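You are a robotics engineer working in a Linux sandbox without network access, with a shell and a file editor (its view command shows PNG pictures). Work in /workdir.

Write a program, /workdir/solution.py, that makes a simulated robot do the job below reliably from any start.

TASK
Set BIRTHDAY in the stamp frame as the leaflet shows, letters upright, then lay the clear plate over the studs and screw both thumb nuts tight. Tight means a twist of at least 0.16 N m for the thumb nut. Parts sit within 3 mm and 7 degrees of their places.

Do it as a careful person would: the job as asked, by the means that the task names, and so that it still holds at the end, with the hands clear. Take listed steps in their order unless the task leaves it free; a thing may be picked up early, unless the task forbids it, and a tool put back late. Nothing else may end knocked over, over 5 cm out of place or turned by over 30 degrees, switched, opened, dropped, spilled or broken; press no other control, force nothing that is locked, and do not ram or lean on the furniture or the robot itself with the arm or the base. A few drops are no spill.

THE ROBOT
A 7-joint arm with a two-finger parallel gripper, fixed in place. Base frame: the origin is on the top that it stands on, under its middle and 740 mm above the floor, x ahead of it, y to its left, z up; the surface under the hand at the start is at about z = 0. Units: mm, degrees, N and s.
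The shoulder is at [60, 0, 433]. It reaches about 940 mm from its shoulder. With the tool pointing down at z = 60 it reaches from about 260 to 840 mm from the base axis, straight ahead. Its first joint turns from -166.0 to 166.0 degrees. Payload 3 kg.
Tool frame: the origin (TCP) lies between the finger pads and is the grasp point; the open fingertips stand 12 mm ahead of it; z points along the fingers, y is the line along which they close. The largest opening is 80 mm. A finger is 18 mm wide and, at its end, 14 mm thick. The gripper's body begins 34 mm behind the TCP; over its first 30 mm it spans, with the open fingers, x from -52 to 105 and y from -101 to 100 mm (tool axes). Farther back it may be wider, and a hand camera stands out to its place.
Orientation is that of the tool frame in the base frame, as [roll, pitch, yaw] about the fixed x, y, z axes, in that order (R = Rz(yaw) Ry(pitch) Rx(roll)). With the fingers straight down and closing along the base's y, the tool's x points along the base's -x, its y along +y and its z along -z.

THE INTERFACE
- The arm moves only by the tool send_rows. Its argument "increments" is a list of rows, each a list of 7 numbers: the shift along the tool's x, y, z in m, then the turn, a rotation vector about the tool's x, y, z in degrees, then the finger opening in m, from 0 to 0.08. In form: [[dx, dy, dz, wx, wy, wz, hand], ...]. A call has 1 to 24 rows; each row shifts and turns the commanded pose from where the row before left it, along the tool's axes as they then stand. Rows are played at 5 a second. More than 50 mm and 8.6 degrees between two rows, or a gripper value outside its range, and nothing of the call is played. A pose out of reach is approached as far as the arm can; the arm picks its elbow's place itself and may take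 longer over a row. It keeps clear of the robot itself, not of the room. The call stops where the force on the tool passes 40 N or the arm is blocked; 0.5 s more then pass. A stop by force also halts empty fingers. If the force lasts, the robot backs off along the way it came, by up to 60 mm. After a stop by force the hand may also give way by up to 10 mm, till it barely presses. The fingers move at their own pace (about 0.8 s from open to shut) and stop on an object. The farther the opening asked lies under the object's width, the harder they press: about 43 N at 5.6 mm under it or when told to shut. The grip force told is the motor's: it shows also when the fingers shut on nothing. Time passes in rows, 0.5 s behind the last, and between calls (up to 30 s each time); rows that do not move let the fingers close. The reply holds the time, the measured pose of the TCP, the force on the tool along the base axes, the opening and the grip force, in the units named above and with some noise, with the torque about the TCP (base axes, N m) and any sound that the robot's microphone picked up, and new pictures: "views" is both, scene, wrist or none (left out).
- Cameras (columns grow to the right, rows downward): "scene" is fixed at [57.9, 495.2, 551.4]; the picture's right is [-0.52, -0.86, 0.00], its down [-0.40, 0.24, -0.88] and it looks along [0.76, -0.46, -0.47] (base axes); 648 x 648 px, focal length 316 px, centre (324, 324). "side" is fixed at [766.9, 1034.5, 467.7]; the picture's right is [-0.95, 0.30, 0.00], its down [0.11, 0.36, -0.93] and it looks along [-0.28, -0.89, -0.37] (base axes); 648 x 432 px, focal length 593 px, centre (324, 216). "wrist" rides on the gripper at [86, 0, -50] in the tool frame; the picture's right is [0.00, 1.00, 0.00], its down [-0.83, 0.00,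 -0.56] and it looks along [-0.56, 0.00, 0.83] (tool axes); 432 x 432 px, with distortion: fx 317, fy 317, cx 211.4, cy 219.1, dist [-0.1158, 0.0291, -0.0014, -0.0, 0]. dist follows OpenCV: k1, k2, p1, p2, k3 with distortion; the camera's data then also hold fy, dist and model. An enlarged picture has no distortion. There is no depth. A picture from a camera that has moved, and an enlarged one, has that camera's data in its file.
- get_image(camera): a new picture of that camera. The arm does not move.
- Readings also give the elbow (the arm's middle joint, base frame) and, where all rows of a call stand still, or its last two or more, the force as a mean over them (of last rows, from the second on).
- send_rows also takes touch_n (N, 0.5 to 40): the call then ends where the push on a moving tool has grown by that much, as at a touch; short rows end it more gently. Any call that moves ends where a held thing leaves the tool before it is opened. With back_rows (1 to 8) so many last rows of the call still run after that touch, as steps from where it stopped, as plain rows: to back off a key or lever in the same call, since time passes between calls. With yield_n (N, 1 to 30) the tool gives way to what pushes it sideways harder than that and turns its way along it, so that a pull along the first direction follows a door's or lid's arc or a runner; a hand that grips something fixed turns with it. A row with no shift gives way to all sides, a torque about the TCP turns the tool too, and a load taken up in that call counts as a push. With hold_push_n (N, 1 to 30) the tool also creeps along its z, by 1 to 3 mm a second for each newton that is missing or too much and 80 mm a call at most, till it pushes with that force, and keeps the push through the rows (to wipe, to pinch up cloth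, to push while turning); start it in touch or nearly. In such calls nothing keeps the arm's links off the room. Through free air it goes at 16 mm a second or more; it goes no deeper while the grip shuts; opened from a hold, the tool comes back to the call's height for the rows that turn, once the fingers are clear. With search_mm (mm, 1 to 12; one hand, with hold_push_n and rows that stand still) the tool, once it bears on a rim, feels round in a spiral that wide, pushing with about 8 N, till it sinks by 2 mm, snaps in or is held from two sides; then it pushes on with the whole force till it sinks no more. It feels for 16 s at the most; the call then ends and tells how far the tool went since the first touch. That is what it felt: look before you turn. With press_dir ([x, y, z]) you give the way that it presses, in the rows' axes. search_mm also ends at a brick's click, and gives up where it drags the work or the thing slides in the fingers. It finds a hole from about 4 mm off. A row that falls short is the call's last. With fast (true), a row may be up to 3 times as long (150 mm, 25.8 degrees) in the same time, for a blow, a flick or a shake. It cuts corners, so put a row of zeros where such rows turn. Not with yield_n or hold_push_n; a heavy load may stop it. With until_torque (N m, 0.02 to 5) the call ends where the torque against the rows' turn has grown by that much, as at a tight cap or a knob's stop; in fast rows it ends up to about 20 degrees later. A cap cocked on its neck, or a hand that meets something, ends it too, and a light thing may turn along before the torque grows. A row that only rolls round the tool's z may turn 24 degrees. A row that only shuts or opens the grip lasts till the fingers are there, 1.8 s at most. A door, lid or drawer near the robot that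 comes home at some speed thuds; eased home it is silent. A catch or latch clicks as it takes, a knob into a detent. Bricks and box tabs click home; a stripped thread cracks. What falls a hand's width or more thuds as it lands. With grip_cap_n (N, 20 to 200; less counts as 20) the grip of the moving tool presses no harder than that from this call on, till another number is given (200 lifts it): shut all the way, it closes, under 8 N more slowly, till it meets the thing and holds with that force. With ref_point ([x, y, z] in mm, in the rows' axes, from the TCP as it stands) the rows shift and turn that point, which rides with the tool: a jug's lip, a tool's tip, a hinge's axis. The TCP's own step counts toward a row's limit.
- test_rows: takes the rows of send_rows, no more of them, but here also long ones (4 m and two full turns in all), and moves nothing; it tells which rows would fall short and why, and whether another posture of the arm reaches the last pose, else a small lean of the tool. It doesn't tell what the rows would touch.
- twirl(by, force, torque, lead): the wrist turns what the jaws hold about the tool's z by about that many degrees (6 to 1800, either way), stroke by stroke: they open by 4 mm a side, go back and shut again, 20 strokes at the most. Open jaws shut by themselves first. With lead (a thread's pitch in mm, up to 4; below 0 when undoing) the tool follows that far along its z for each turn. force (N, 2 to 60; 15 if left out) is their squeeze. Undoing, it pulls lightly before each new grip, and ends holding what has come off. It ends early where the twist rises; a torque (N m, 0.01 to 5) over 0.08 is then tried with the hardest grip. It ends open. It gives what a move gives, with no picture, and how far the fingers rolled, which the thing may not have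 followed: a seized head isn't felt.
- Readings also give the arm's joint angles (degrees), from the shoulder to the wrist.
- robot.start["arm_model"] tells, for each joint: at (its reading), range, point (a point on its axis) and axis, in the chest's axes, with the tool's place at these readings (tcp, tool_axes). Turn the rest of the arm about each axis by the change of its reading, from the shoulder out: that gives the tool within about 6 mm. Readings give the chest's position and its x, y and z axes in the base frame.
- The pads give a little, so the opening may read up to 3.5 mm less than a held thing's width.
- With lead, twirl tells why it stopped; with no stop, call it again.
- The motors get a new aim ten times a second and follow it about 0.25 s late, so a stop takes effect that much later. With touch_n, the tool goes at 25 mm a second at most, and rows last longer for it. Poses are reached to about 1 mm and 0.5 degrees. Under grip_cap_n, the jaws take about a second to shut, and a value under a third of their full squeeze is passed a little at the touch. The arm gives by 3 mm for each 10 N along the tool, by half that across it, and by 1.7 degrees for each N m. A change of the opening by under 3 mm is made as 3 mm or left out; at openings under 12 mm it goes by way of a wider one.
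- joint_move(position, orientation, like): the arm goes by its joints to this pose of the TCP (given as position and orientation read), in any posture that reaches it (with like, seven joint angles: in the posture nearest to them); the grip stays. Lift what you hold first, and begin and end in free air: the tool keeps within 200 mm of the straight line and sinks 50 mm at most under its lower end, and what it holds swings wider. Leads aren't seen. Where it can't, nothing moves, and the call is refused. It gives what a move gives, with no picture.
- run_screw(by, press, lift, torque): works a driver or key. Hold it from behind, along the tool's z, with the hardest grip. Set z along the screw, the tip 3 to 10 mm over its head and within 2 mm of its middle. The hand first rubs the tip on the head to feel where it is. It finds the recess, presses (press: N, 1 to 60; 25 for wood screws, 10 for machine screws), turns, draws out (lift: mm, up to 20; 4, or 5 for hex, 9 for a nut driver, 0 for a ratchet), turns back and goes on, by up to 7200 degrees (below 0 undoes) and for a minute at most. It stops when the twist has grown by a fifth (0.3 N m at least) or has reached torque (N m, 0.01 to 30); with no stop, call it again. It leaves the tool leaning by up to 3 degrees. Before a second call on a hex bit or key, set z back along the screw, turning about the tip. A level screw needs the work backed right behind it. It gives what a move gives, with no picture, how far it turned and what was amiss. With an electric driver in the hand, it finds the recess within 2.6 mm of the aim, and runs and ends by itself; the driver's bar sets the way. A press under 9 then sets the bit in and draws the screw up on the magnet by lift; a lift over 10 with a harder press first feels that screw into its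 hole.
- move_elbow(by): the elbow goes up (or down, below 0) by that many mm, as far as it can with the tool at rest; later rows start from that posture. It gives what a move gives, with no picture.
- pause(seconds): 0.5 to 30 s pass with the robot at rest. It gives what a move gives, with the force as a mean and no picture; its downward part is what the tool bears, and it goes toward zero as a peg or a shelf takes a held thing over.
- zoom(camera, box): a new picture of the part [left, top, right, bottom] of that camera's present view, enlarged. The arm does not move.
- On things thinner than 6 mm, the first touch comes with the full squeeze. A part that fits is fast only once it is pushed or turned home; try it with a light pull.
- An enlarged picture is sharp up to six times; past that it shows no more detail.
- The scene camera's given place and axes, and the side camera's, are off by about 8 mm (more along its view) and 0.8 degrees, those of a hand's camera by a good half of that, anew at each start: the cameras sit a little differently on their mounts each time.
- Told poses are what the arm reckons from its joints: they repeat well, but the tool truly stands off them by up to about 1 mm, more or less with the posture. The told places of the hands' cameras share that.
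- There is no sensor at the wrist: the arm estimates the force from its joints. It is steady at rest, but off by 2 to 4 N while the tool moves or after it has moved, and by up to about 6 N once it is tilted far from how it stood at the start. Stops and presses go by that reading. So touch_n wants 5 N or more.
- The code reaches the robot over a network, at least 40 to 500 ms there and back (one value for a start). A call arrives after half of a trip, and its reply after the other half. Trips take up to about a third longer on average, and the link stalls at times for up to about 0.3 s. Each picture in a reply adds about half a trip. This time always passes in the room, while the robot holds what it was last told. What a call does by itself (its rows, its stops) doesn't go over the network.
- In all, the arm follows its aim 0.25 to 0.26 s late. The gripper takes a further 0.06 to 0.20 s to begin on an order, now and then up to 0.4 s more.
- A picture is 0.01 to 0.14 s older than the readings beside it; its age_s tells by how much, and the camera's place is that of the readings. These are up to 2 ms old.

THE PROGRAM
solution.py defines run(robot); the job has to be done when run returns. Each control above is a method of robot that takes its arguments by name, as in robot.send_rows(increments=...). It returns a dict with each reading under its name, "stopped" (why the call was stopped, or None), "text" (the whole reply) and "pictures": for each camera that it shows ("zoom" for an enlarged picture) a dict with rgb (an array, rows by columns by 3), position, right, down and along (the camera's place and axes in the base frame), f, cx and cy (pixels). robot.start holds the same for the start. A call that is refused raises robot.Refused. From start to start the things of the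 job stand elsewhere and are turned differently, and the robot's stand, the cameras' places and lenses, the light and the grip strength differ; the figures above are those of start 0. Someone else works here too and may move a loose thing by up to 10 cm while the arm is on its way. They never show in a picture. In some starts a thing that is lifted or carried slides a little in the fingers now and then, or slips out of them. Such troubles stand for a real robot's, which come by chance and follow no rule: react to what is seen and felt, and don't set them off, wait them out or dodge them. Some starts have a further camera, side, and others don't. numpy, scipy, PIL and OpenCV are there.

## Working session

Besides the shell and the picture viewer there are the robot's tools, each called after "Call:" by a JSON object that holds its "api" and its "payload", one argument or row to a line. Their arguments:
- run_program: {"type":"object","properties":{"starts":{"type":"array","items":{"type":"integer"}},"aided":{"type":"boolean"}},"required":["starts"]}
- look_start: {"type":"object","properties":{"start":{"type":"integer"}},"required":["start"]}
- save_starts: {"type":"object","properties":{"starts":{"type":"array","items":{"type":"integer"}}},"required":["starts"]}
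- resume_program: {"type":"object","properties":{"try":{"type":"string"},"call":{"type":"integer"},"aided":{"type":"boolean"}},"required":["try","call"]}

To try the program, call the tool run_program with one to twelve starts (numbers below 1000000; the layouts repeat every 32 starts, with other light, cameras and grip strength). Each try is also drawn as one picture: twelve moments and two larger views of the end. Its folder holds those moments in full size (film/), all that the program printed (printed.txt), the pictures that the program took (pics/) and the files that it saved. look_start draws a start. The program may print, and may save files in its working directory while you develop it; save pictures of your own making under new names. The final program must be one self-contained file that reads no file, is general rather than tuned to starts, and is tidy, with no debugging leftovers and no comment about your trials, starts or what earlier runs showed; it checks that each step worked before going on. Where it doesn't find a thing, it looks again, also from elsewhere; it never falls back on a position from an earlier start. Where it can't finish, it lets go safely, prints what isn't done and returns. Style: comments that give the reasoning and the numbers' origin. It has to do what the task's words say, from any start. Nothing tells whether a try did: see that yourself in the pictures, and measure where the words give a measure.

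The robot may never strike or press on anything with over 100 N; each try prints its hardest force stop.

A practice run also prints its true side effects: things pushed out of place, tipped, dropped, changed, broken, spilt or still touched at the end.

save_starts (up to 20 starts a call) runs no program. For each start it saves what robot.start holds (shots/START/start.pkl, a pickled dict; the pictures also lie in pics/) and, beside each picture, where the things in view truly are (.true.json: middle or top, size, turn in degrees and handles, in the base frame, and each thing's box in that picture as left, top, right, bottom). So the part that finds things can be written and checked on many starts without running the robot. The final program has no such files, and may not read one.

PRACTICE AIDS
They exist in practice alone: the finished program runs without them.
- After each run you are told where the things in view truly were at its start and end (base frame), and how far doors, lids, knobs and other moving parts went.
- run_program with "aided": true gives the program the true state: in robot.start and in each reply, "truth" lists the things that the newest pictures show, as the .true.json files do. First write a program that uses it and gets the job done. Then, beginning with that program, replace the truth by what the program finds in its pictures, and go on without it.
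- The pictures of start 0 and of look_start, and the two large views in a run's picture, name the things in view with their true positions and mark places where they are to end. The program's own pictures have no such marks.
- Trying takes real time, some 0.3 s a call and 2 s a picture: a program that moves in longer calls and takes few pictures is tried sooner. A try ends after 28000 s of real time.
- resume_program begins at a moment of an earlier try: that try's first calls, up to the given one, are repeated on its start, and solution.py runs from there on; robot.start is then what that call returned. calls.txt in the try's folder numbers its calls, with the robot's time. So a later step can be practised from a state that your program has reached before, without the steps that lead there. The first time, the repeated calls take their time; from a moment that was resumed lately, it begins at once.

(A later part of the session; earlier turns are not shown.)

View /workdir/pics/a.jpg

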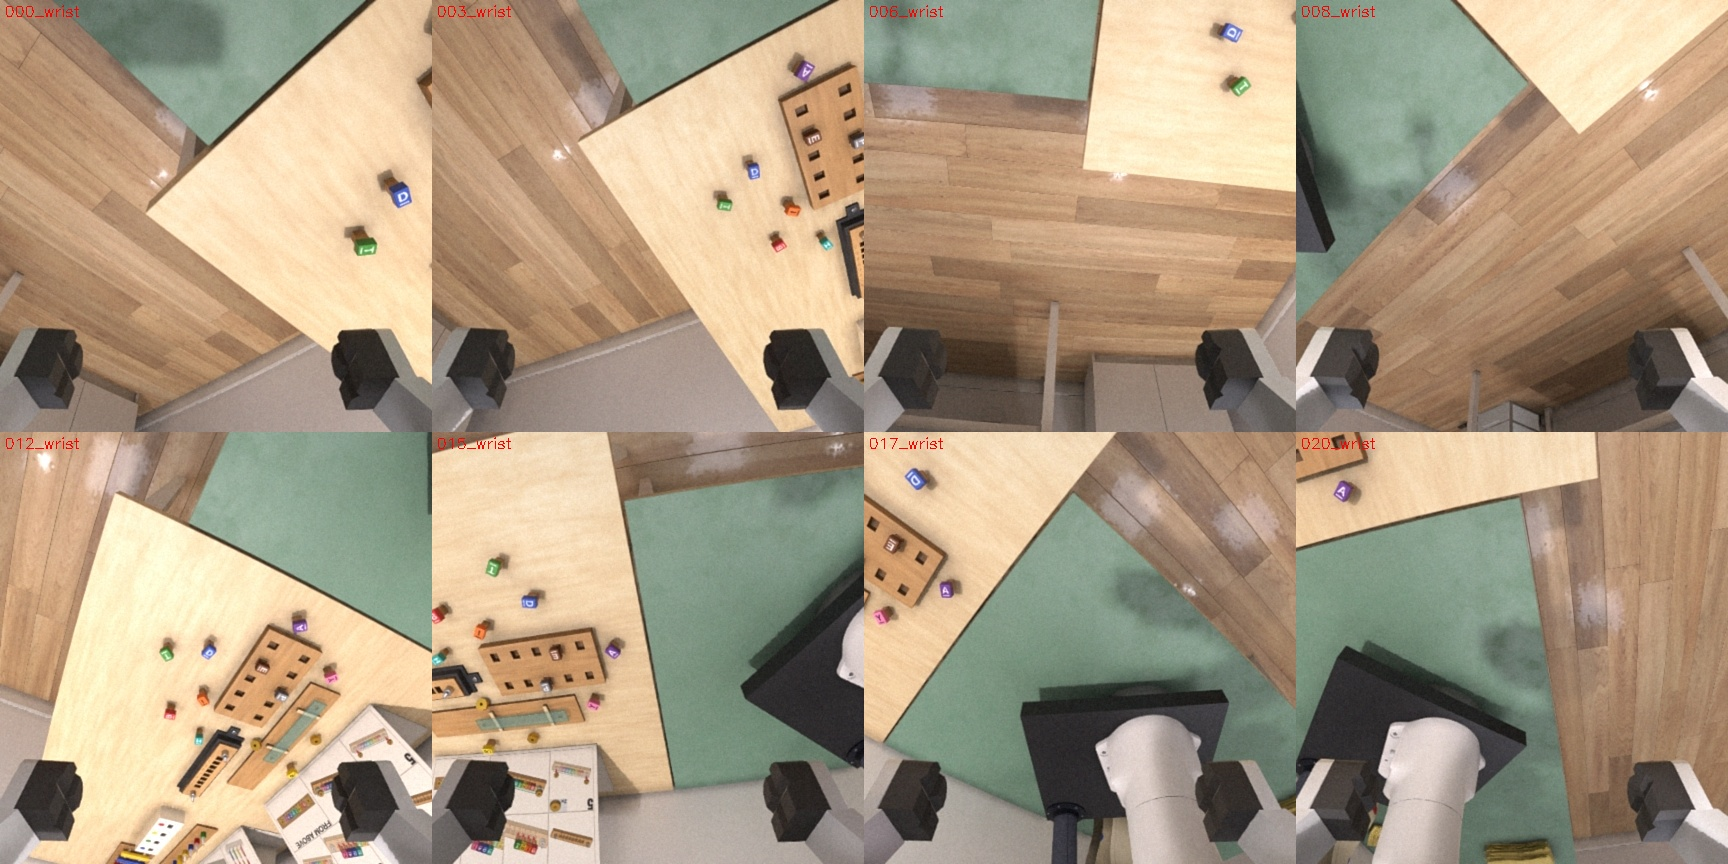

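```bash
cd /workdir && ls && cat build.sh && wc -l src/*
```

```text
__pycache__
build.sh
fit1.py
fit2.py
he0.npy
lib.py
mont.py
pics
runs
shots
solution.py
src
start0
tab.py
tab.txt
truth.py
#!/bin/bash
# build.sh x_file : dev build
cd /workdir; cat src/[a-m]_*.py src/dev.py src/$1.py > solution.py; python3 -c "import ast;ast.parse(open('solution.py').read())"
  188 src/a_base.py
  173 src/b_arm.py
  140 src/c_frame.py
   35 src/dev.py
   55 src/x_survey.py
  591 total
```

```bash
cd /workdir && cat src/a_base.py src/b_arm.py
```

```text
"""Sets BIRTHDAY in the stamp frame, lays the clear plate over the studs and tightens both nuts."""
import itertools

import cv2
import numpy as np
from scipy.ndimage import map_coordinates
from scipy.optimize import least_squares
from scipy.spatial.transform import Rotation

# Lengths are in mm and angles in degrees. A pose is a 4 x 4 matrix.

# ---------------------------------------------------------------- the kit
# Sizes are measured on the parts. The frame's axes: x along the row from socket 1 to 8, y away
# from the printed numbers, origin in the middle of its top face.
FRAME_SIZE = (210.0, 44.0, 16.5)
FRAME_TOP = 28.5                    # above the table, when it sits in its holder
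HOLDER_RIM = 22.0
SOCKET_SIZE = (13.0, 17.0)
SOCKET_X = (np.arange(8) - 3.5) * 17.0
STUD_X = 86.5
COLLAR_TOP, STUD_TOP = 12.2, 26.7   # above the frame's top

UP = np.array([0.0, 0.0, 1.0])


class Trouble(Exception):
    """A step didn't work; the message tells what was seen or felt."""


# ---------------------------------------------------------------- poses
def pose(at=(0, 0, 0), turn=None):
    T = np.eye(4)
    T[:3, 3] = at
    if turn is not None:
        T[:3, :3] = turn
    return T


def rot(axis, angle):
    return Rotation.from_euler(axis, angle, degrees=True).as_matrix()


def rotvec(vector):
    return Rotation.from_rotvec(vector, degrees=True).as_matrix()


def turn_between(A, B):
    """The rotation vector from A to B, in A's axes."""
    return Rotation.from_matrix(A[:3, :3].T @ B[:3, :3]).as_rotvec(degrees=True)


def flat(x, y, z, yaw):
    return pose((x, y, z), rot('z', yaw))


def yaw_of(T):
    return np.degrees(np.arctan2(T[1, 0], T[0, 0]))


def shifted(T, by):
    return pose(T[:3, 3] + by, T[:3, :3])


def apply(T, points):
    return np.asarray(points, float) @ T[:3, :3].T + T[:3, 3]


inv = np.linalg.inv
norm = np.linalg.norm


def unit(v):
    return v / np.maximum(norm(v, axis=-1, keepdims=True), 1e-9)


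def wrap(angle, low=-180.0):
    return (angle - low) % 360.0 + low


def corners(low, high):
    return np.array(list(itertools.product(*zip(low, high))), float)


# ---------------------------------------------------------------- pictures
class View:
    """A picture and its camera. `mount` corrects the camera's told pose, in its own axes."""

    def __init__(self, picture, mount=None):
        self.rgb = np.ascontiguousarray(picture['rgb'])
        axes = np.column_stack([picture[k] for k in ('right', 'down', 'along')])
        self.told = pose(picture['position'], Rotation.from_matrix(axes).as_matrix())
        self.T = self.told if mount is None else self.told @ mount
        self.f = picture['f']
        # The told centre counts from a pixel's corner; arrays count from its middle.
        self.centre = np.array([picture['cx'], picture['cy']]) - 0.5
        self.k1, self.k2 = picture.get('dist', (0, 0))[:2]
        self.size = np.array(self.rgb.shape[1::-1])
        self.hidden = np.zeros(self.rgb.shape[:2], np.uint8)   # where the fingers are

    @property
    def eye(self):
        return self.T[:3, 3]

    def project(self, points, T=None):
        T = self.T if T is None else T
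        q = (np.asarray(points, float) - T[:3, 3]) @ T[:3, :3]
        xy = q[..., :2] / np.maximum(q[..., 2:], 1.0)
        if self.k1:
            r2 = np.minimum((xy ** 2).sum(-1, keepdims=True), 2.0)
            xy = xy * (1 + self.k1 * r2 + self.k2 * r2 ** 2)
        return xy * self.f + self.centre

    def rays(self, pixels):
        seen = xy = (np.asarray(pixels, float) - self.centre) / self.f
        for _ in range(8 if self.k1 else 0):
            r2 = (xy ** 2).sum(-1, keepdims=True)
            xy = seen / (1 + self.k1 * r2 + self.k2 * r2 ** 2)
        return np.concatenate([xy, np.ones_like(xy[..., :1])], -1) @ self.T[:3, :3].T

    def on_level(self, pixels, z):
        ray = self.rays(pixels)
        return self.eye + ray * (z - self.eye[2]) / np.minimum(ray[..., 2:], -1e-3)

    def scale(self, point):
        """Pixels per mm at that point."""
        return self.f / max((point - self.eye) @ self.T[:3, 2], 1.0)

    def shows(self, pixels, border=2):
        inside = ((pixels >= border) & (pixels <= self.size - 1 - border)).all(-1)
        at = np.clip(np.round(pixels), 0, self.size - 1).astype(int)
        return inside & (self.hidden[at[..., 1], at[..., 0]] == 0)

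    def outline(self, points):
        """Mask of the convex body with these corners."""
        mask = np.zeros_like(self.hidden)
        pixels = np.clip(self.project(points), -5000, 5000)
        cv2.fillConvexPoly(mask, cv2.convexHull(np.round(pixels * 8).astype(np.int32)), 1, shift=3)
        return mask

    def flatten(self, T, half, step, image=None):
        """The plane z = 0 of T as a map, rows along its y and columns along its x, with the
        mask of what the picture shows of it."""
        image = self.rgb if image is None else image
        x, y = (np.arange(-round(h / step), round(h / step) + 1) * step for h in half)
        grid = np.stack(np.broadcast_arrays(x[None, :], y[:, None], 0.0), -1)
        pixels = self.project(apply(T, grid)).astype(np.float32)
        blur = 0.4 * step * self.scale(T[:3, 3])
        if 0.6 < blur < 6:
            image = cv2.GaussianBlur(image, (0, 0), blur)
        return (cv2.remap(image, pixels, None, cv2.INTER_LINEAR, borderMode=cv2.BORDER_REPLICATE),
                self.shows(pixels, 0))


def edge_offsets(view, image, points, tangents, outward, reach, signed):
    """Looks across model edges, `reach` mm either way, for the sharpest step in `image`.

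    With `signed`, only steps that get brighter going outward count. Returns which points found
    one, where it lies, the pixel normals and the steps' strength."""
    at = view.project(points)
    along = unit(view.project(points + 0.1 * tangents) - at)
    normal = along[:, ::-1] * (1, -1)
    normal *= np.where(((view.project(points + 0.1 * outward) - at) * normal).sum(1) < 0, -1, 1)[:, None]
    span = max(2.5, reach * view.scale(points.mean(0)))
    steps = np.arange(-np.ceil(span * 2) - 2, np.ceil(span * 2) + 3) / 2
    line = at[:, None] + steps[None, :, None] * normal[:, None]
    # Five parallel lines are averaged against the grain of the picture.
    wide = (line[None] + np.arange(-2, 3)[:, None, None, None] * along[None, :, None]).astype(np.float32)
    values = np.mean([cv2.remap(image, w, None, cv2.INTER_LINEAR, borderMode=cv2.BORDER_REPLICATE)
                      for w in wide], 0).reshape(len(at), len(steps), -1)
    slope = np.gradient(cv2.GaussianBlur(values, (7, 1), 1.4).reshape(values.shape), axis=1) * 2
    slope = slope[..., 0] if signed else norm(slope, axis=2)
    # Of two like steps the nearer one wins.
    best = (slope * (1 - 0.4 * (steps / steps[-1]) ** 2))[:, 2:-2].argmax(1) + 2
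    rows = np.arange(len(at))
    for _ in range(2):
        best = np.clip(best + np.sign(slope[rows, best + 1] - slope[rows, best - 1]).astype(int)
                       * (np.maximum(slope[rows, best + 1], slope[rows, best - 1]) > slope[rows, best]),
                       1, len(steps) - 2)
    before, peak, after = (slope[rows, best + k] for k in (-1, 0, 1))
    shift = steps[best] + np.clip(0.25 * (after - before) / np.maximum(2 * peak - before - after, 1e-6), -0.5, 0.5)
    found = at + shift[:, None] * normal
    ok = (peak >= np.maximum(before, after)) & (peak > 0) & view.shows(at, 4) & view.shows(found, 4)
    return ok, found, normal, peak


def log_image(view):
    """Log colours: a step between two surfaces is then as strong in shade as in light."""
    return np.log(view.rgb.astype(np.float32) + 12)


# ---------------------------------------------------------------- the arm
SHOULDER = np.array([60.0, 0.0, 433.0])
ARM_LENGTH = 712.0      # shoulder to wrist: 719 stretched out, by the arm model, less a reserve
WRIST_BACK, WRIST_ASIDE = 207.0, 88.0   # the wrist's place from the TCP, by the arm model
ROLL_RANGE = (-200.0, 110.0)            # the last joint's range, less 9 degrees a side
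CAMERA = np.array([86.0, 0.0, -50.0])   # in the tool's axes
DOWN = np.diag([-1.0, 1.0, -1.0])       # fingers down, camera towards the base's -x


def azimuth(point):
    return np.degrees(np.arctan2(point[1] - SHOULDER[1], point[0] - SHOULDER[0]))


def radius(point):
    return norm(point[:2] - SHOULDER[:2])


def polar(r, angle, z):
    return np.array([*(SHOULDER[:2] + r * rot('z', angle)[:2, 0]), z])


def within(point, near, far):
    """The point, moved towards or away from the first joint's axis into that ring."""
    return polar(np.clip(radius(point), near, far), azimuth(point), point[2])


def hand(yaw, pitch=0.0):
    """The tool's axes: the camera looks towards `yaw`; `pitch` swings the fingers to its side."""
    return rot('z', yaw) @ DOWN @ rot('y', pitch)


def lean_and_roll(T):
    """Splits the tool's axes into a lean from the vertical and about the last joint's angle."""
    axis = np.cross(-UP, T[:3, 2])
    lean = unit(axis) * np.degrees(np.arctan2(norm(axis), -T[2, 2]))
    yaw = yaw_of(rotvec(-lean) @ T[:3, :3] @ DOWN)
    # The gap in the joint's range lies round 135 degrees.
    return lean, wrap(azimuth(T[:3, 3]) - yaw, -225.0)


def wrist_of(T):
    """Where the wrist is when it stands aside towards the shoulder, as in a long reach."""
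    axis = T[:3, 2]
    back = T[:3, 3] - WRIST_BACK * axis
    # Close to the base the offset still points at the first joint's axis, not up.
    aim = np.array([*SHOULDER[:2], back[2] + 0.25 * (SHOULDER[2] - back[2])]) - back
    return back + WRIST_ASIDE * unit(aim - (aim @ axis) * axis)


def in_reach(T):
    wrist = wrist_of(T)
    return (norm(wrist - SHOULDER) < ARM_LENGTH and radius(wrist) > 105
            and ROLL_RANGE[0] < lean_and_roll(T)[1] < ROLL_RANGE[1])


def line(A, B, step):
    """Poses on the straight way from A to B, at most `step` mm and 6 degrees apart."""
    turn, way = turn_between(A, B), B[:3, 3] - A[:3, 3]
    n = int(max(1, np.ceil(norm(way) / step), np.ceil(norm(turn) / 6)))
    return [pose(A[:3, 3] + way * k / n, A[:3, :3] @ rotvec(turn * k / n)) for k in range(1, n + 1)]


def arc(A, B):
    """Poses from A to B round the base, with the last joint kept off the gap in its range."""
    def coordinates(T):
        lean, roll = lean_and_roll(T)
        angle = azimuth(T[:3, 3])
        return np.array([radius(T[:3, 3]), angle, T[2, 3], roll, *(rot('z', -angle) @ lean)])

    a, b = coordinates(A), coordinates(B)
    d = b - a
    length = norm([d[0], np.radians(d[1]) * max(a[0], b[0]), d[2]])
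    # A row may hold 50 mm and 8.6 degrees; the sine's middle is 1.3 times as fast as its mean.
    n = int(np.ceil(1.3 * max(0.5, length / 46, (abs(d[1] - d[3]) + norm(d[4:]) * (1 + abs(d[1]) / 57)) / 8)))
    poses = []
    for t in np.arange(1, n + 1) / n:
        c = a + d * (t - 0.3 * np.sin(2 * np.pi * t) / (2 * np.pi))
        poses.append(pose(polar(*c[:3]), rotvec(rot('z', c[1]) @ c[4:]) @ hand(c[1] - c[3])))
    return poses


def finger_corners(gap, side, grow=0.0):
    """One finger as two convex bodies in the tool's axes: its tip, and the shank that spreads."""
    y = gap / 2
    tip = corners((-9 - grow, y - grow, -7), (9 + grow, y + 14 + grow, 12 + grow))
    shank = np.vstack([corners((-9 - grow, y + 5 - grow, -5), (9 + grow, y + 14 + grow, -5)),
                       corners((-11 - grow, y + 8 - grow, -37), (11 + grow, y + 26 + grow, -22))])
    return [body * (1, side, 1) for body in (tip, shank)]


class Arm:
    """Sends rows, keeps track of the commanded pose, and takes the hand camera's pictures."""

    def __init__(self, robot):
        self.robot = robot
        self.mount = np.eye(4)
        self.opening = 80.0
        self.note(robot.start)
        self.aim = self.T
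        picture = robot.start['pictures']['wrist']
        self.lens = {k: v for k, v in picture.items() if k != 'rgb'}
        self.blank = View(picture)
        self.camera = inv(self.T) @ self.blank.told     # its told pose in the tool's axes

    def note(self, reply):
        self.reply = reply
        self.T = pose(reply['position'], rot('xyz', reply['orientation']))
        self.gap = reply['finger_gap']
        self.stop = reply['stopped']

    def rows(self, poses):
        rows, last = [], self.aim
        for T in poses:
            shift = last[:3, :3].T @ (T[:3, 3] - last[:3, 3]) / 1000
            rows.append([float(v) for v in (*shift, *turn_between(last, T), self.opening / 1000)])
            last = T
        return rows

    def play(self, poses, opening=None, **options):
        """Goes through the poses. Returns False where the robot stopped on the way."""
        if opening is not None:
            self.opening = float(np.clip(opening, 0, 80))
        calls = int(np.ceil(len(poses) / 24))
        for part in np.array_split(np.arange(len(poses)), calls):
            self.note(self.robot.send_rows(increments=self.rows([poses[i] for i in part]), **options))
            if self.stop:
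                self.aim = self.T
                return False
            self.aim = poses[part[-1]]
        return True

    def straight(self, T, step=20.0, rest=0, **options):
        return self.play(line(self.aim, T, step) + [T] * rest, **options)

    def grip(self, opening, **options):
        return self.play([self.aim], opening, **options)

    def seen(self, picture):
        view = View(picture, self.mount)
        for side in (-1, 1):
            for body in finger_corners(self.gap, side, 0.7 if self.calibrated else 5.0):
                view.hidden |= view.outline(apply(self.T, body))
        return view

    @property
    def calibrated(self):
        return not np.array_equal(self.mount, np.eye(4))

    def picture(self):
        return self.seen(self.robot.get_image(camera='wrist')['pictures']['wrist'])

    def zoom(self, points, margin):
        """An enlarged picture of these points and `margin` mm round them, or None."""
        points = np.atleast_2d(points)
        camera = self.T @ self.camera @ self.mount
        pixels = self.blank.project(points, camera)
        spare = margin * self.blank.f / max(np.mean((points - camera[:3, 3]) @ camera[:3, 2]), 30)
        size = self.blank.size
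        low, high = np.clip(pixels.min(0) - spare, 0, size), np.clip(pixels.max(0) + spare, 0, size)
        if (high - low).min() < 8:
            return None
        # An enlargement is sharp up to six times.
        half = max((high - low).max(), size[0] / 6) / 2
        middle = np.clip((low + high) / 2, half, size - half)
        box = [int(round(v)) for v in (*(middle - half), *(middle + half))]
        return self.seen(self.robot.zoom(camera='wrist', box=box)['pictures']['zoom'])


def looking_at(point, axes, distance, slant):
    """The tool pose from which the camera sees the point `slant` degrees off the fingers' way."""
    return pose(point - axes @ (CAMERA + distance * rot('y', -slant)[:, 2]), axes)
```

```bash
cd /workdir && cat src/c_frame.py src/dev.py src/x_survey.py truth.py
```

```text
# ---------------------------------------------------------------- seeing the frame
def rectangle_edges(x, width, depth, z=0.0, spacing=2.0, inset=1.8):
    """Points on a level rectangle's sides, with their tangents and outward normals."""
    rows = []
    for side in (-1, 1):
        for t in np.linspace(inset - width / 2, width / 2 - inset, int(width / spacing)):
            rows.append((x + t, side * depth / 2, z, 1, 0, 0, 0, side, 0))
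        for t in np.linspace(inset - depth / 2, depth / 2 - inset, int(depth / spacing)):
            rows.append((x + side * width / 2, t, z, 0, 1, 0, side, 0, 0))
    return np.array(rows, float).reshape(-1, 3, 3)


# The rims are rounded, so that a socket looks 0.1 mm smaller than it is.
SOCKET_EDGES = [rectangle_edges(x, SOCKET_SIZE[0] - 0.1, SOCKET_SIZE[1] - 0.1) for x in SOCKET_X]


def placed_edges(T, edges):
    return apply(T, edges[:, 0]), edges[:, 1] @ T[:3, :3].T, edges[:, 2] @ T[:3, :3].T


def pattern_matches(image, shown, pattern, angles, count):
    """The best matches of a pattern, a function of x and y in cells that is NaN outside it, on a
    map. Returns (correlation, column, row, angle), best first."""
    shown = shown.astype(np.float32)
    image = (image - np.median(image[shown > 0])) * shown
    paint, reach = pattern
    y, x = np.mgrid[-reach:reach + 1, -reach:reach + 1]
    best, best_angle = np.full(image.shape, -1.0), np.zeros(image.shape)

    def total(values, kernel):
        return cv2.filter2D(values, -1, kernel, borderType=cv2.BORDER_CONSTANT)

    for angle in angles:
        c, s = rot('z', angle)[:2, 0]
        kernel = paint(c * x + s * y, c * y - s * x)
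        inside = np.isfinite(kernel).astype(np.float32)
        kernel = np.nan_to_num(kernel - np.nanmean(kernel)).astype(np.float32)
        n = inside.sum()
        spread = np.maximum(total(image ** 2, inside) - total(image, inside) ** 2 / n, 0.01 * n)
        score = total(image, kernel) / np.sqrt(spread * (kernel ** 2).sum()) * shown
        best_angle[score > best] = angle
        best = np.maximum(best, score)
    found = []
    for _ in range(count):
        row, column = np.unravel_index(best.argmax(), best.shape)
        found.append((best[row, column], column, row, best_angle[row, column]))
        cv2.circle(best, (int(column), int(row)), reach, -1, -1)
    return found


def frame_pattern(step, sockets):
    """Log brightness from above: a wooden bar with a dark row of holes, in a black holder."""
    def paint(x, y):
        x, y = abs(x) * step, abs(y) * step
        holes = (y < 8.5) & (x < 66)
        if sockets:
            value = np.where(holes & (abs(x % 17 - 8.5) < 6.5), -1.0, 0.0)
            return np.where((x < 78) & (y < 20), value, np.nan)
        value = np.where((x < 105) & (y < 22), np.where(holes, -1.1, -0.2), -1.1)
        value = np.where((x < 116) & (y < 33), value, 0.0)
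        return np.where((x < 120) & (y < 48), value, np.nan)

    return paint, int((82 if sockets else 130) / step)


def frame_candidates(view, middle, half):
    """Places in a wide picture that look like the frame in its holder."""
    step = 3.0
    level = pose((*middle[:2], FRAME_TOP - 3))
    image, shown = view.flatten(level, (half, half), step, log_image(view)[..., 0])
    if shown.sum() < 2000:
        return []
    matches = pattern_matches(image, shown, frame_pattern(step, False), range(0, 180, 6), 2)
    centre = len(image) // 2
    return [flat(middle[0] + (column - centre) * step, middle[1] + (row - centre) * step, FRAME_TOP, angle)
            for score, column, row, angle in matches if score > 0.45]


def match_sockets(view, guess, slack, turn):
    """Finds the row of sockets within `slack` mm and `turn` degrees of the guess."""
    step = 1.0
    image, shown = view.flatten(guess, (84 + slack, 30 + slack), step, log_image(view)[..., 0])
    if shown.mean() < 0.3:
        return None
    score, column, row, angle = pattern_matches(
        image, shown, frame_pattern(step, True), np.arange(-turn, turn + 1, 1.5), 1)[0]
    if score < 0.6:
        return None
    return guess @ flat((column - image.shape[1] // 2) * step, (row - len(image) // 2) * step, 0, angle)


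def numbers_in_front(views, T):
    """The frame's pose, turned so that the printed numbers lie at -y."""
    ink = 0.0
    for view in views:
        image, shown = view.flatten(T, (64, 19), 0.25, log_image(view)[..., 0])
        # The numbers stand 11 to 19 mm from the middle; bare wood is even at their size.
        detail = np.maximum(cv2.GaussianBlur(image, (0, 0), 8) - cv2.GaussianBlur(image, (0, 0), 1), 0)
        both = shown[:28] & shown[::-1][:28]
        ink += ((detail[:28] - detail[::-1][:28]) * both).sum()
    return T if ink > 0 else T @ flat(0, 0, 0, 180)


def fit_mount(views, T):
    """Fits the frame's pose and the camera's true mounting to views from several sides.

    Returns the two poses and the mean miss in mm."""
    edges = np.vstack(SOCKET_EDGES)
    images = [np.ascontiguousarray(log_image(view)[..., 0]) for view, _ in views]
    sightings = []
    # Each view first finds the edges by itself, starting from its own match.
    for (view, guess), image in zip(views, images):
        for reach in (2.0, 1.2, 0.6):
            ok, found, normal, strength = edge_offsets(view, image, *placed_edges(guess, edges), reach, True)
            ok &= strength > 0.03
            points, found, normal = edges[ok, 0], found[ok], normal[ok]

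            def misses(x):
                moved = guess @ pose(x[:3], rotvec(x[3:]))
                return np.r_[((view.project(apply(moved, points)) - found) * normal).sum(1), x / 10]

            x = least_squares(misses, np.zeros(6), loss='cauchy').x
            guess = guess @ pose(x[:3], rotvec(x[3:]))
        sightings.append((view, points, found, normal, view.scale(T[:3, 3])))

    def unpack(x):
        return T @ flat(*x[:4]), pose(x[4:7], rotvec(x[7:]))

    def misses(x):
        frame, mount = unpack(x)
        parts = [((view.project(apply(frame, points), view.told @ mount) - found) * normal).sum(1) / scale
                 for view, points, found, normal, scale in sightings]
        # A pose is told to some 0.3 mm, which a view's points share: hence the heavy weight on
        # the frame's known height.
        return np.concatenate(parts + [np.full(60, frame[2, 3] - FRAME_TOP)])

    fit = least_squares(misses, np.zeros(10), loss='soft_l1', f_scale=0.3)
    return (*unpack(fit.x), np.median(abs(fit.fun)))


# ---- development harness
import pickle as _pickle, time as _time, traceback as _tb
np.set_printoptions(precision=2, suppress=True, linewidth=170)
_log = None
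def dbg(*a):
    print(*a, file=_log, flush=True)
def _short(r):
    keys=('clock','position','orientation','wrist_force','moment','finger_gap','finger_force','joint angles','elbow','chest position','chest axes','mean force')
    ex=[l[:150] for l in r['text'].split('\n') if l.split(':')[0] not in keys and not l.startswith(('joints allow','stopped in'))]
    return f"t{r['clock']} p{r['position']} o{r['orientation']} F{r['wrist_force']} Mz{r['moment'][2]} g{r['finger_gap']}/{r['finger_force']} q{[int(q) for q in r['joint angles']]} {(r['stopped'] or '')[:110]} {ex or ''}"
class Spy:
    def __init__(s, robot): s._r=robot; s.start=robot.start; s.Refused=robot.Refused; s.n=0; s.truth={}; s.last=[]
    def __getattr__(s, name):
        def call(**k):
            r=getattr(s._r,name)(**k); s.n+=1
            if r.get('truth'): s.last=r['truth']
            for t in r.get('truth',[]): s.truth[t['name']]=t
            if 'clock' in r: dbg('   .',s.n,name[:5],len(k.get('increments',[])),{a:b for a,b in k.items() if a!='increments'} or '',_short(r))
            elif name=='test_rows': dbg('   .',s.n,name,r['text'][:300])
            else: dbg('   .',s.n,name)
            return r
        return call
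def _dev(robot, f):
    global _log
    _log=open('log.txt','w'); t=_time.time()
    try: f(Spy(robot))
    except Exception:
        dbg(_tb.format_exc()); print(_tb.format_exc()[-400:])
    dbg('real time',int(_time.time()-t),'cpu',int(_time.process_time()))
def keep(name, obj):
    _pickle.dump(obj, open(name+'.pkl','wb'))
def plain(v):
    return dict(vars(v))

def job(robot):
    arm=Arm(robot)
    p=arm.T[:3,3]
    arm.straight(shifted(arm.aim,UP*(430-p[2])),40)
    spot=within(arm.aim[:3,3],350,430); frame=None; look=[]
    for roll in (0,55,105,-55,-110,-160,-198):
        T=pose(spot,hand(azimuth(spot)-roll)); arm.play(arc(arm.aim,T)+[T])
        v=arm.picture(); look.append(plain(v))
        for c in frame_candidates(v,spot,700):
            z=arm.zoom(apply(c,[(-105,0,0),(105,0,0)]),35)
            m=z and match_sockets(z,c,25,9)
            dbg('cand',c[:3,3],yaw_of(c),None if m is None else (m[:3,3],yaw_of(m)))
            if m is not None: frame=m; break
        if frame is not None: break
    keep('look',look)
    views=[]; mid=frame[:3,3]
    for roll,pitch,slant in ((90,0,25),(0,25,45),(0,-15,20),(-90,0,25),(-180,0,12),(-180,-20,15)):
        T=looking_at(mid,hand(azimuth(mid)-roll,pitch),230,slant)
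        T[:3,3]=within(T[:3,3],300,750)
        for k in range(20):
            if in_reach(T): break
            T[:3,3]=polar(radius(T[:3,3])+(-10 if radius(T[:3,3])>500 else 10),azimuth(T[:3,3]),T[2,3])
        arm.play(arc(arm.aim,T)+[T]*2); dbg('err',arm.T[:3,3]-T[:3,3],turn_between(T,arm.T))
        z=arm.zoom(apply(frame,[(-70,0,0),(70,0,0)]),22)
        m=z and match_sockets(z,frame,14,3)
        dbg('view',None if m is None else (m[:3,3],yaw_of(m)))
        if m is not None: views.append((z,m))
    frame,arm.mount,miss=fit_mount(views,frame)
    for v,_ in views: v.T=v.told@arm.mount
    frame=numbers_in_front([v for v,_ in views],frame)
    dbg('FRAME',frame[:3,3],yaw_of(frame),'mount',arm.mount[:3,3],turn_between(np.eye(4),arm.mount),'miss',miss)
    keep('calib',([(plain(v),m) for v,m in views],frame,arm.mount))
    arm.straight(shifted(arm.aim,UP*(340-arm.aim[2,3])),40)
    S=[]
    for x,y in ((110,70),(110,-170),(-130,-170),(-130,70),(-370,70),(-370,-170)):
        g=apply(frame,(x,y,-FRAME_TOP))
        T=looking_at(g,hand(azimuth(g),20),410,30); T[:3,3]=within(T[:3,3],340,680)
        arm.play(arc(arm.aim,T)+[T]); dbg('err',arm.T[:3,3]-T[:3,3],turn_between(T,arm.T))
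        S.append(plain(arm.picture()))
    keep('survey',(S,frame,arm.mount))
    # close views of every loose part, placed by the saved truth
    import sys; sys.path.insert(0,'/workdir'); import truth,os
    s=int(os.getcwd().split('start')[-1]); C=[]
    for t in truth.things(s):
        if not(('peg' in t['name'] and t['name'][:4] not in('grey','brow')) or 'nut' in t['name'] or 'plate' in t['name']): continue
        g=np.array(t['centre'],float); vs=[]
        if not arm.play(arc(arm.aim,shifted(arm.aim,UP*max(0,230-arm.aim[2,3])))): return
        for roll in (0,-75) if (t['tilt'] or 'nut' in t['name'] or 'plate' in t['name']) else (0,):
            T=looking_at(g,hand(azimuth(g)-roll),270,25); T[:3,3]=within(T[:3,3],290,770); T[2,3]=215
            arm.play(arc(arm.aim,T)+[T]); z=arm.zoom(g,120 if 'plate' in t['name'] else 40)
            if z: vs.append(plain(z))
        C.append((t,vs))
    keep('close',C)
def run(robot): _dev(robot,job)
import json,pickle,glob,numpy as np
def things(s):
    T={}
    for f in glob.glob(f'/workdir/shots/{s%32}/pics/*.true.json'):
        for t in json.load(open(f))['things']:
            T[(t['name'],tuple(t['centre']))]=t
    return list(T.values())
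def frame(s):
    T={t['name']:t for t in things(s)}
    if 'stamp frame' in T: t=T['stamp frame']; return np.array(t['centre'][:2]),t['yaw'],True
    if 'letter rack' in T:
        t=T['letter rack']; a=np.radians(round(t['yaw']/45)*45); u=np.array([np.cos(a),np.sin(a)]); v=np.array([-u[1],u[0]])
        return np.array(t['centre'][:2])+280*u+15*v,np.degrees(a),False
    return None,None,False
```

```bash
cd /workdir && cat tab.txt | head -50; ls runs runs/010_start18 runs/010_start18/pics; cat runs/010_start18/log.txt | cut -c1-200 | head -40
```

```text
== 0 [537.5, -156.8, 251.5] [180.0, 0.0, 180.0] ['scene', 'wrist', 'side'] scene [ 57.9 495.2 551.4] 315.6 wf 317.0
    birthday stamp leaflet [772.0, -41.0, 133.0] r=773 -135.0  [420.0, 193.0, 265.0]
    blue letter peg [530.0, 421.0, 17.0] r=676 -137.0  [16.0, 22.0, 33.0]
    clamp board [568.0, 48.0, 9.0] r=570 -133.0  [360.0, 75.0, 18.0]
    clear clamp plate [606.0, 88.0, 21.0] r=612 -133.0  [200.0, 30.0, 6.0]
    green letter peg [790.0, 189.0, 17.0] r=812 -31.0  [16.0, 22.0, 33.0]
    orange letter peg [495.0, 351.0, 17.0] r=606 -50.0  [16.0, 22.0, 33.0]
    pink letter peg [674.0, 459.0, 17.0] r=815 179.0  [16.0, 22.0, 33.0]
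    purple letter peg [727.0, 193.0, 17.0] r=752 21.0  [16.0, 22.0, 33.0]
    red letter peg [853.0, 228.0, 17.0] r=882 -176.0  [16.0, 22.0, 33.0]
    stamp frame [444.0, 83.0, 34.0] r=451 -135.0  [210.0, 44.0, 43.0]
    teal letter peg [847.0, 283.0, 17.0] r=893 136.0  [16.0, 22.0, 33.0]
    thumb nut [488.0, -91.0, 16.0] r=496 -128.0  [24.0, 24.0, 14.0]
    thumb nut [657.0, 27.0, 7.0] r=657 111.0  [24.0, 24.0, 14.0]
    yellow letter peg [475.0, 306.0, 17.0] r=565 -20.0  [16.0, 22.0, 33.0]
== 1 [547.0, 32.8, 312.8] [180.0, 0.0, -180.0] ['scene', 'wrist', 'side'] scene [225.  494.4 548.9] 298.4 wf 317.0
    birthday stamp leaflet [717.0, -22.0, 133.0] r=717 -136.0  
    blue letter peg [444.0, 435.0, 17.0] r=621 157.0  
    clamp board [553.0, 87.0, 9.0] r=559 -135.0  
    clear clamp plate [592.0, 126.0, 21.0] r=605 -135.0  
    green letter peg [456.0, 515.0, 17.0] r=687 -23.0  
    grey letter peg [580.0, 271.0, 23.0] r=640 -134.0  
    letter rack [556.0, 294.0, 9.0] r=628 -134.0  
    orange letter peg [612.0, 246.0, 17.0] r=659 -64.0  
    pink letter peg [696.0, 289.0, 17.0] r=753 -148.0  
    purple letter peg [593.0, 455.0, 17.0] r=747 -68.0  
    red letter peg [398.0, 333.0, 17.0] r=518 -150.0  
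    stamp frame [373.0, 83.0, 34.0] r=382 -135.0  
    teal letter peg [675.0, 315.0, 17.0] r=744 36.0  
    thumb nut [298.0, -64.0, 7.0] r=304 59.0  
    thumb nut [602.0, 49.0, 7.0] r=603 -76.0  
    yellow letter peg [397.0, 245.0, 17.0] r=466 101.0  
== 2 [448.1, 335.4, 334.2] [-180.0, 0.0, -180.0] ['scene', 'wrist', 'side'] scene [ 55.2 500.9 707.1] 276.9 wf 317.0
    birthday stamp leaflet [481.0, 369.0, 133.0] r=606 -90.0  
    blue letter peg [124.0, 474.0, 10.0] r=489 2.0 80 
    clamp board [319.0, 451.0, 9.0] r=552 -90.0  
    clear clamp plate [319.0, 506.0, 21.0] r=598 -90.0  
    green letter peg [76.0, 686.0, 17.0] r=690 122.0  
    orange letter peg [96.0, 338.0, 17.0] r=351 120.0  
    pink letter peg [5.0, 634.0, 17.0] r=634 36.0  
    purple letter peg [281.0, 701.0, 17.0] r=755 -38.0  
    red letter peg [35.0, 476.0, 17.0] r=477 39.0  
    stamp frame [205.0, 323.0, 34.0] r=382 -90.0  
    teal letter peg [126.0, 404.0, 17.0] r=423 -120.0  
    thumb nut [285.0, 508.0, 16.0] r=582 -79.0  
    thumb nut [310.0, 211.0, 7.0] r=374 -46.0  
    yellow letter peg [257.0, 600.0, 17.0] r=652 178.0  
== 3 [239.9, 496.8, 312.8] [180.0, 0.0, 180.0] ['scene', 'wrist', 'side'] scene [ 399.4 -492.4  709. ] 274.8 wf 317.0
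    birthday stamp leaflet [250.0, 587.0, 133.0] r=638 45.0  
    blue letter peg [631.0, 281.0, 17.0] r=690 94.0  
runs:
002_start1
004_start0
005_start0
006_start0
007_start0
008_start0
009_start0
010_start12
010_start18

runs/010_start18:
calls.txt
film
film.png
log.txt
look.pkl
pics
printed.txt
solution.py

runs/010_start18/pics:
000_scene.json
000_scene.png
000_side.json
000_side.png
000_wrist.json
000_wrist.png
003_wrist.json
003_wrist.png
006_wrist.json
006_wrist.png
008_wrist.json
008_wrist.png
012_wrist.json
012_wrist.png
015_wrist.json
015_wrist.png
017_wrist.json
017_wrist.png
020_wrist.json
020_wrist.png
   . 1 send_ 5  t1.6 p[431.0, 103.6, 429.9] o[-180.0, 0.1, -179.9] F[-0.2, 0.1, -2.2] Mz0.01 g79.9/0.1 q[13, -28, 2, 147, 1, 61, 14]  
   . 2 send_ 4  t3.2 p[431.2, 103.6, 429.5] o[-179.9, 0.0, -164.2] F[-0.5, 0.2, -1.5] Mz-0.1 g79.9/0.0 q[15, -28, 0, 147, 0, 61, 0]  
   . 3 get_image
   . 4 send_ 10  t7.4 p[431.4, 103.9, 429.8] o[-180.0, 0.1, 140.7] F[0.2, -2.2, -0.2] Mz0.06 g79.9/0.0 q[5, -29, 9, 147, 5, 61, 50]  
   . 5 get_image
   . 6 send_ 10  t11.5 p[431.2, 103.8, 429.7] o[180.0, 0.2, 90.5] F[-0.3, -1.4, -1.4] Mz0.05 g79.9/0.0 q[-4, -30, 18, 147, 10, 62, 96]  
   . 7 get_image
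   . 8 send_ 14  t16.5 p[431.6, 104.2, 429.7] o[-180.0, 0.0, 178.9] F[-1.3, -0.8, -0.4] Mz0.19 g79.9/0.0 q[12, -28, 3, 147, 1, 61, 15]  
   . 9 send_ 13  t19.9 p[431.4, 104.0, 429.5] o[179.9, -0.2, -109.2] F[-0.9, -1.9, -0.7] Mz0.05 g79.9/0.0 q[26, -28, -10, 147, -5, 61, -50]  
   . 10 get_image
   . 11 send_ 10  t24.3 p[431.5, 104.2, 429.8] o[179.9, -0.1, -54.3] F[-0.9, 0.3, 1.2] Mz0.11 g79.9/0.0 q[36, -30, -19, 147, -10, 62, -100]  
   . 12 get_image
   . 13 send_ 10  t28.5 p[431.4, 104.4, 429.8] o[179.9, -0.1, -4.5] F[-0.5, -0.9, -1.3] Mz0.14 g79.9/0.1 q[45, -32, -27, 147, -16, 63, -146]  
   . 14 get_image
   . 15 send_ 8  t32.3 p[431.4, 104.4, 429.7] o[179.9, -0.2, 33.7] F[-0.7, -1.8, -0.9] Mz-0.01 g79.9/0.1 q[54, -35, -35, 146, -21, 64, -179]  
   . 16 get_image
Traceback (most recent call last):
  File "solution.py", line 529, in _dev
    try: f(Spy(robot))
         ~^^^^^^^^^^^^
  File "solution.py", line 553, in job
    views=[]; mid=frame[:3,3]
                  ~~~~~^^^^^^
TypeError: 'NoneType' object is not subscriptable

real time 28 cpu 7
```

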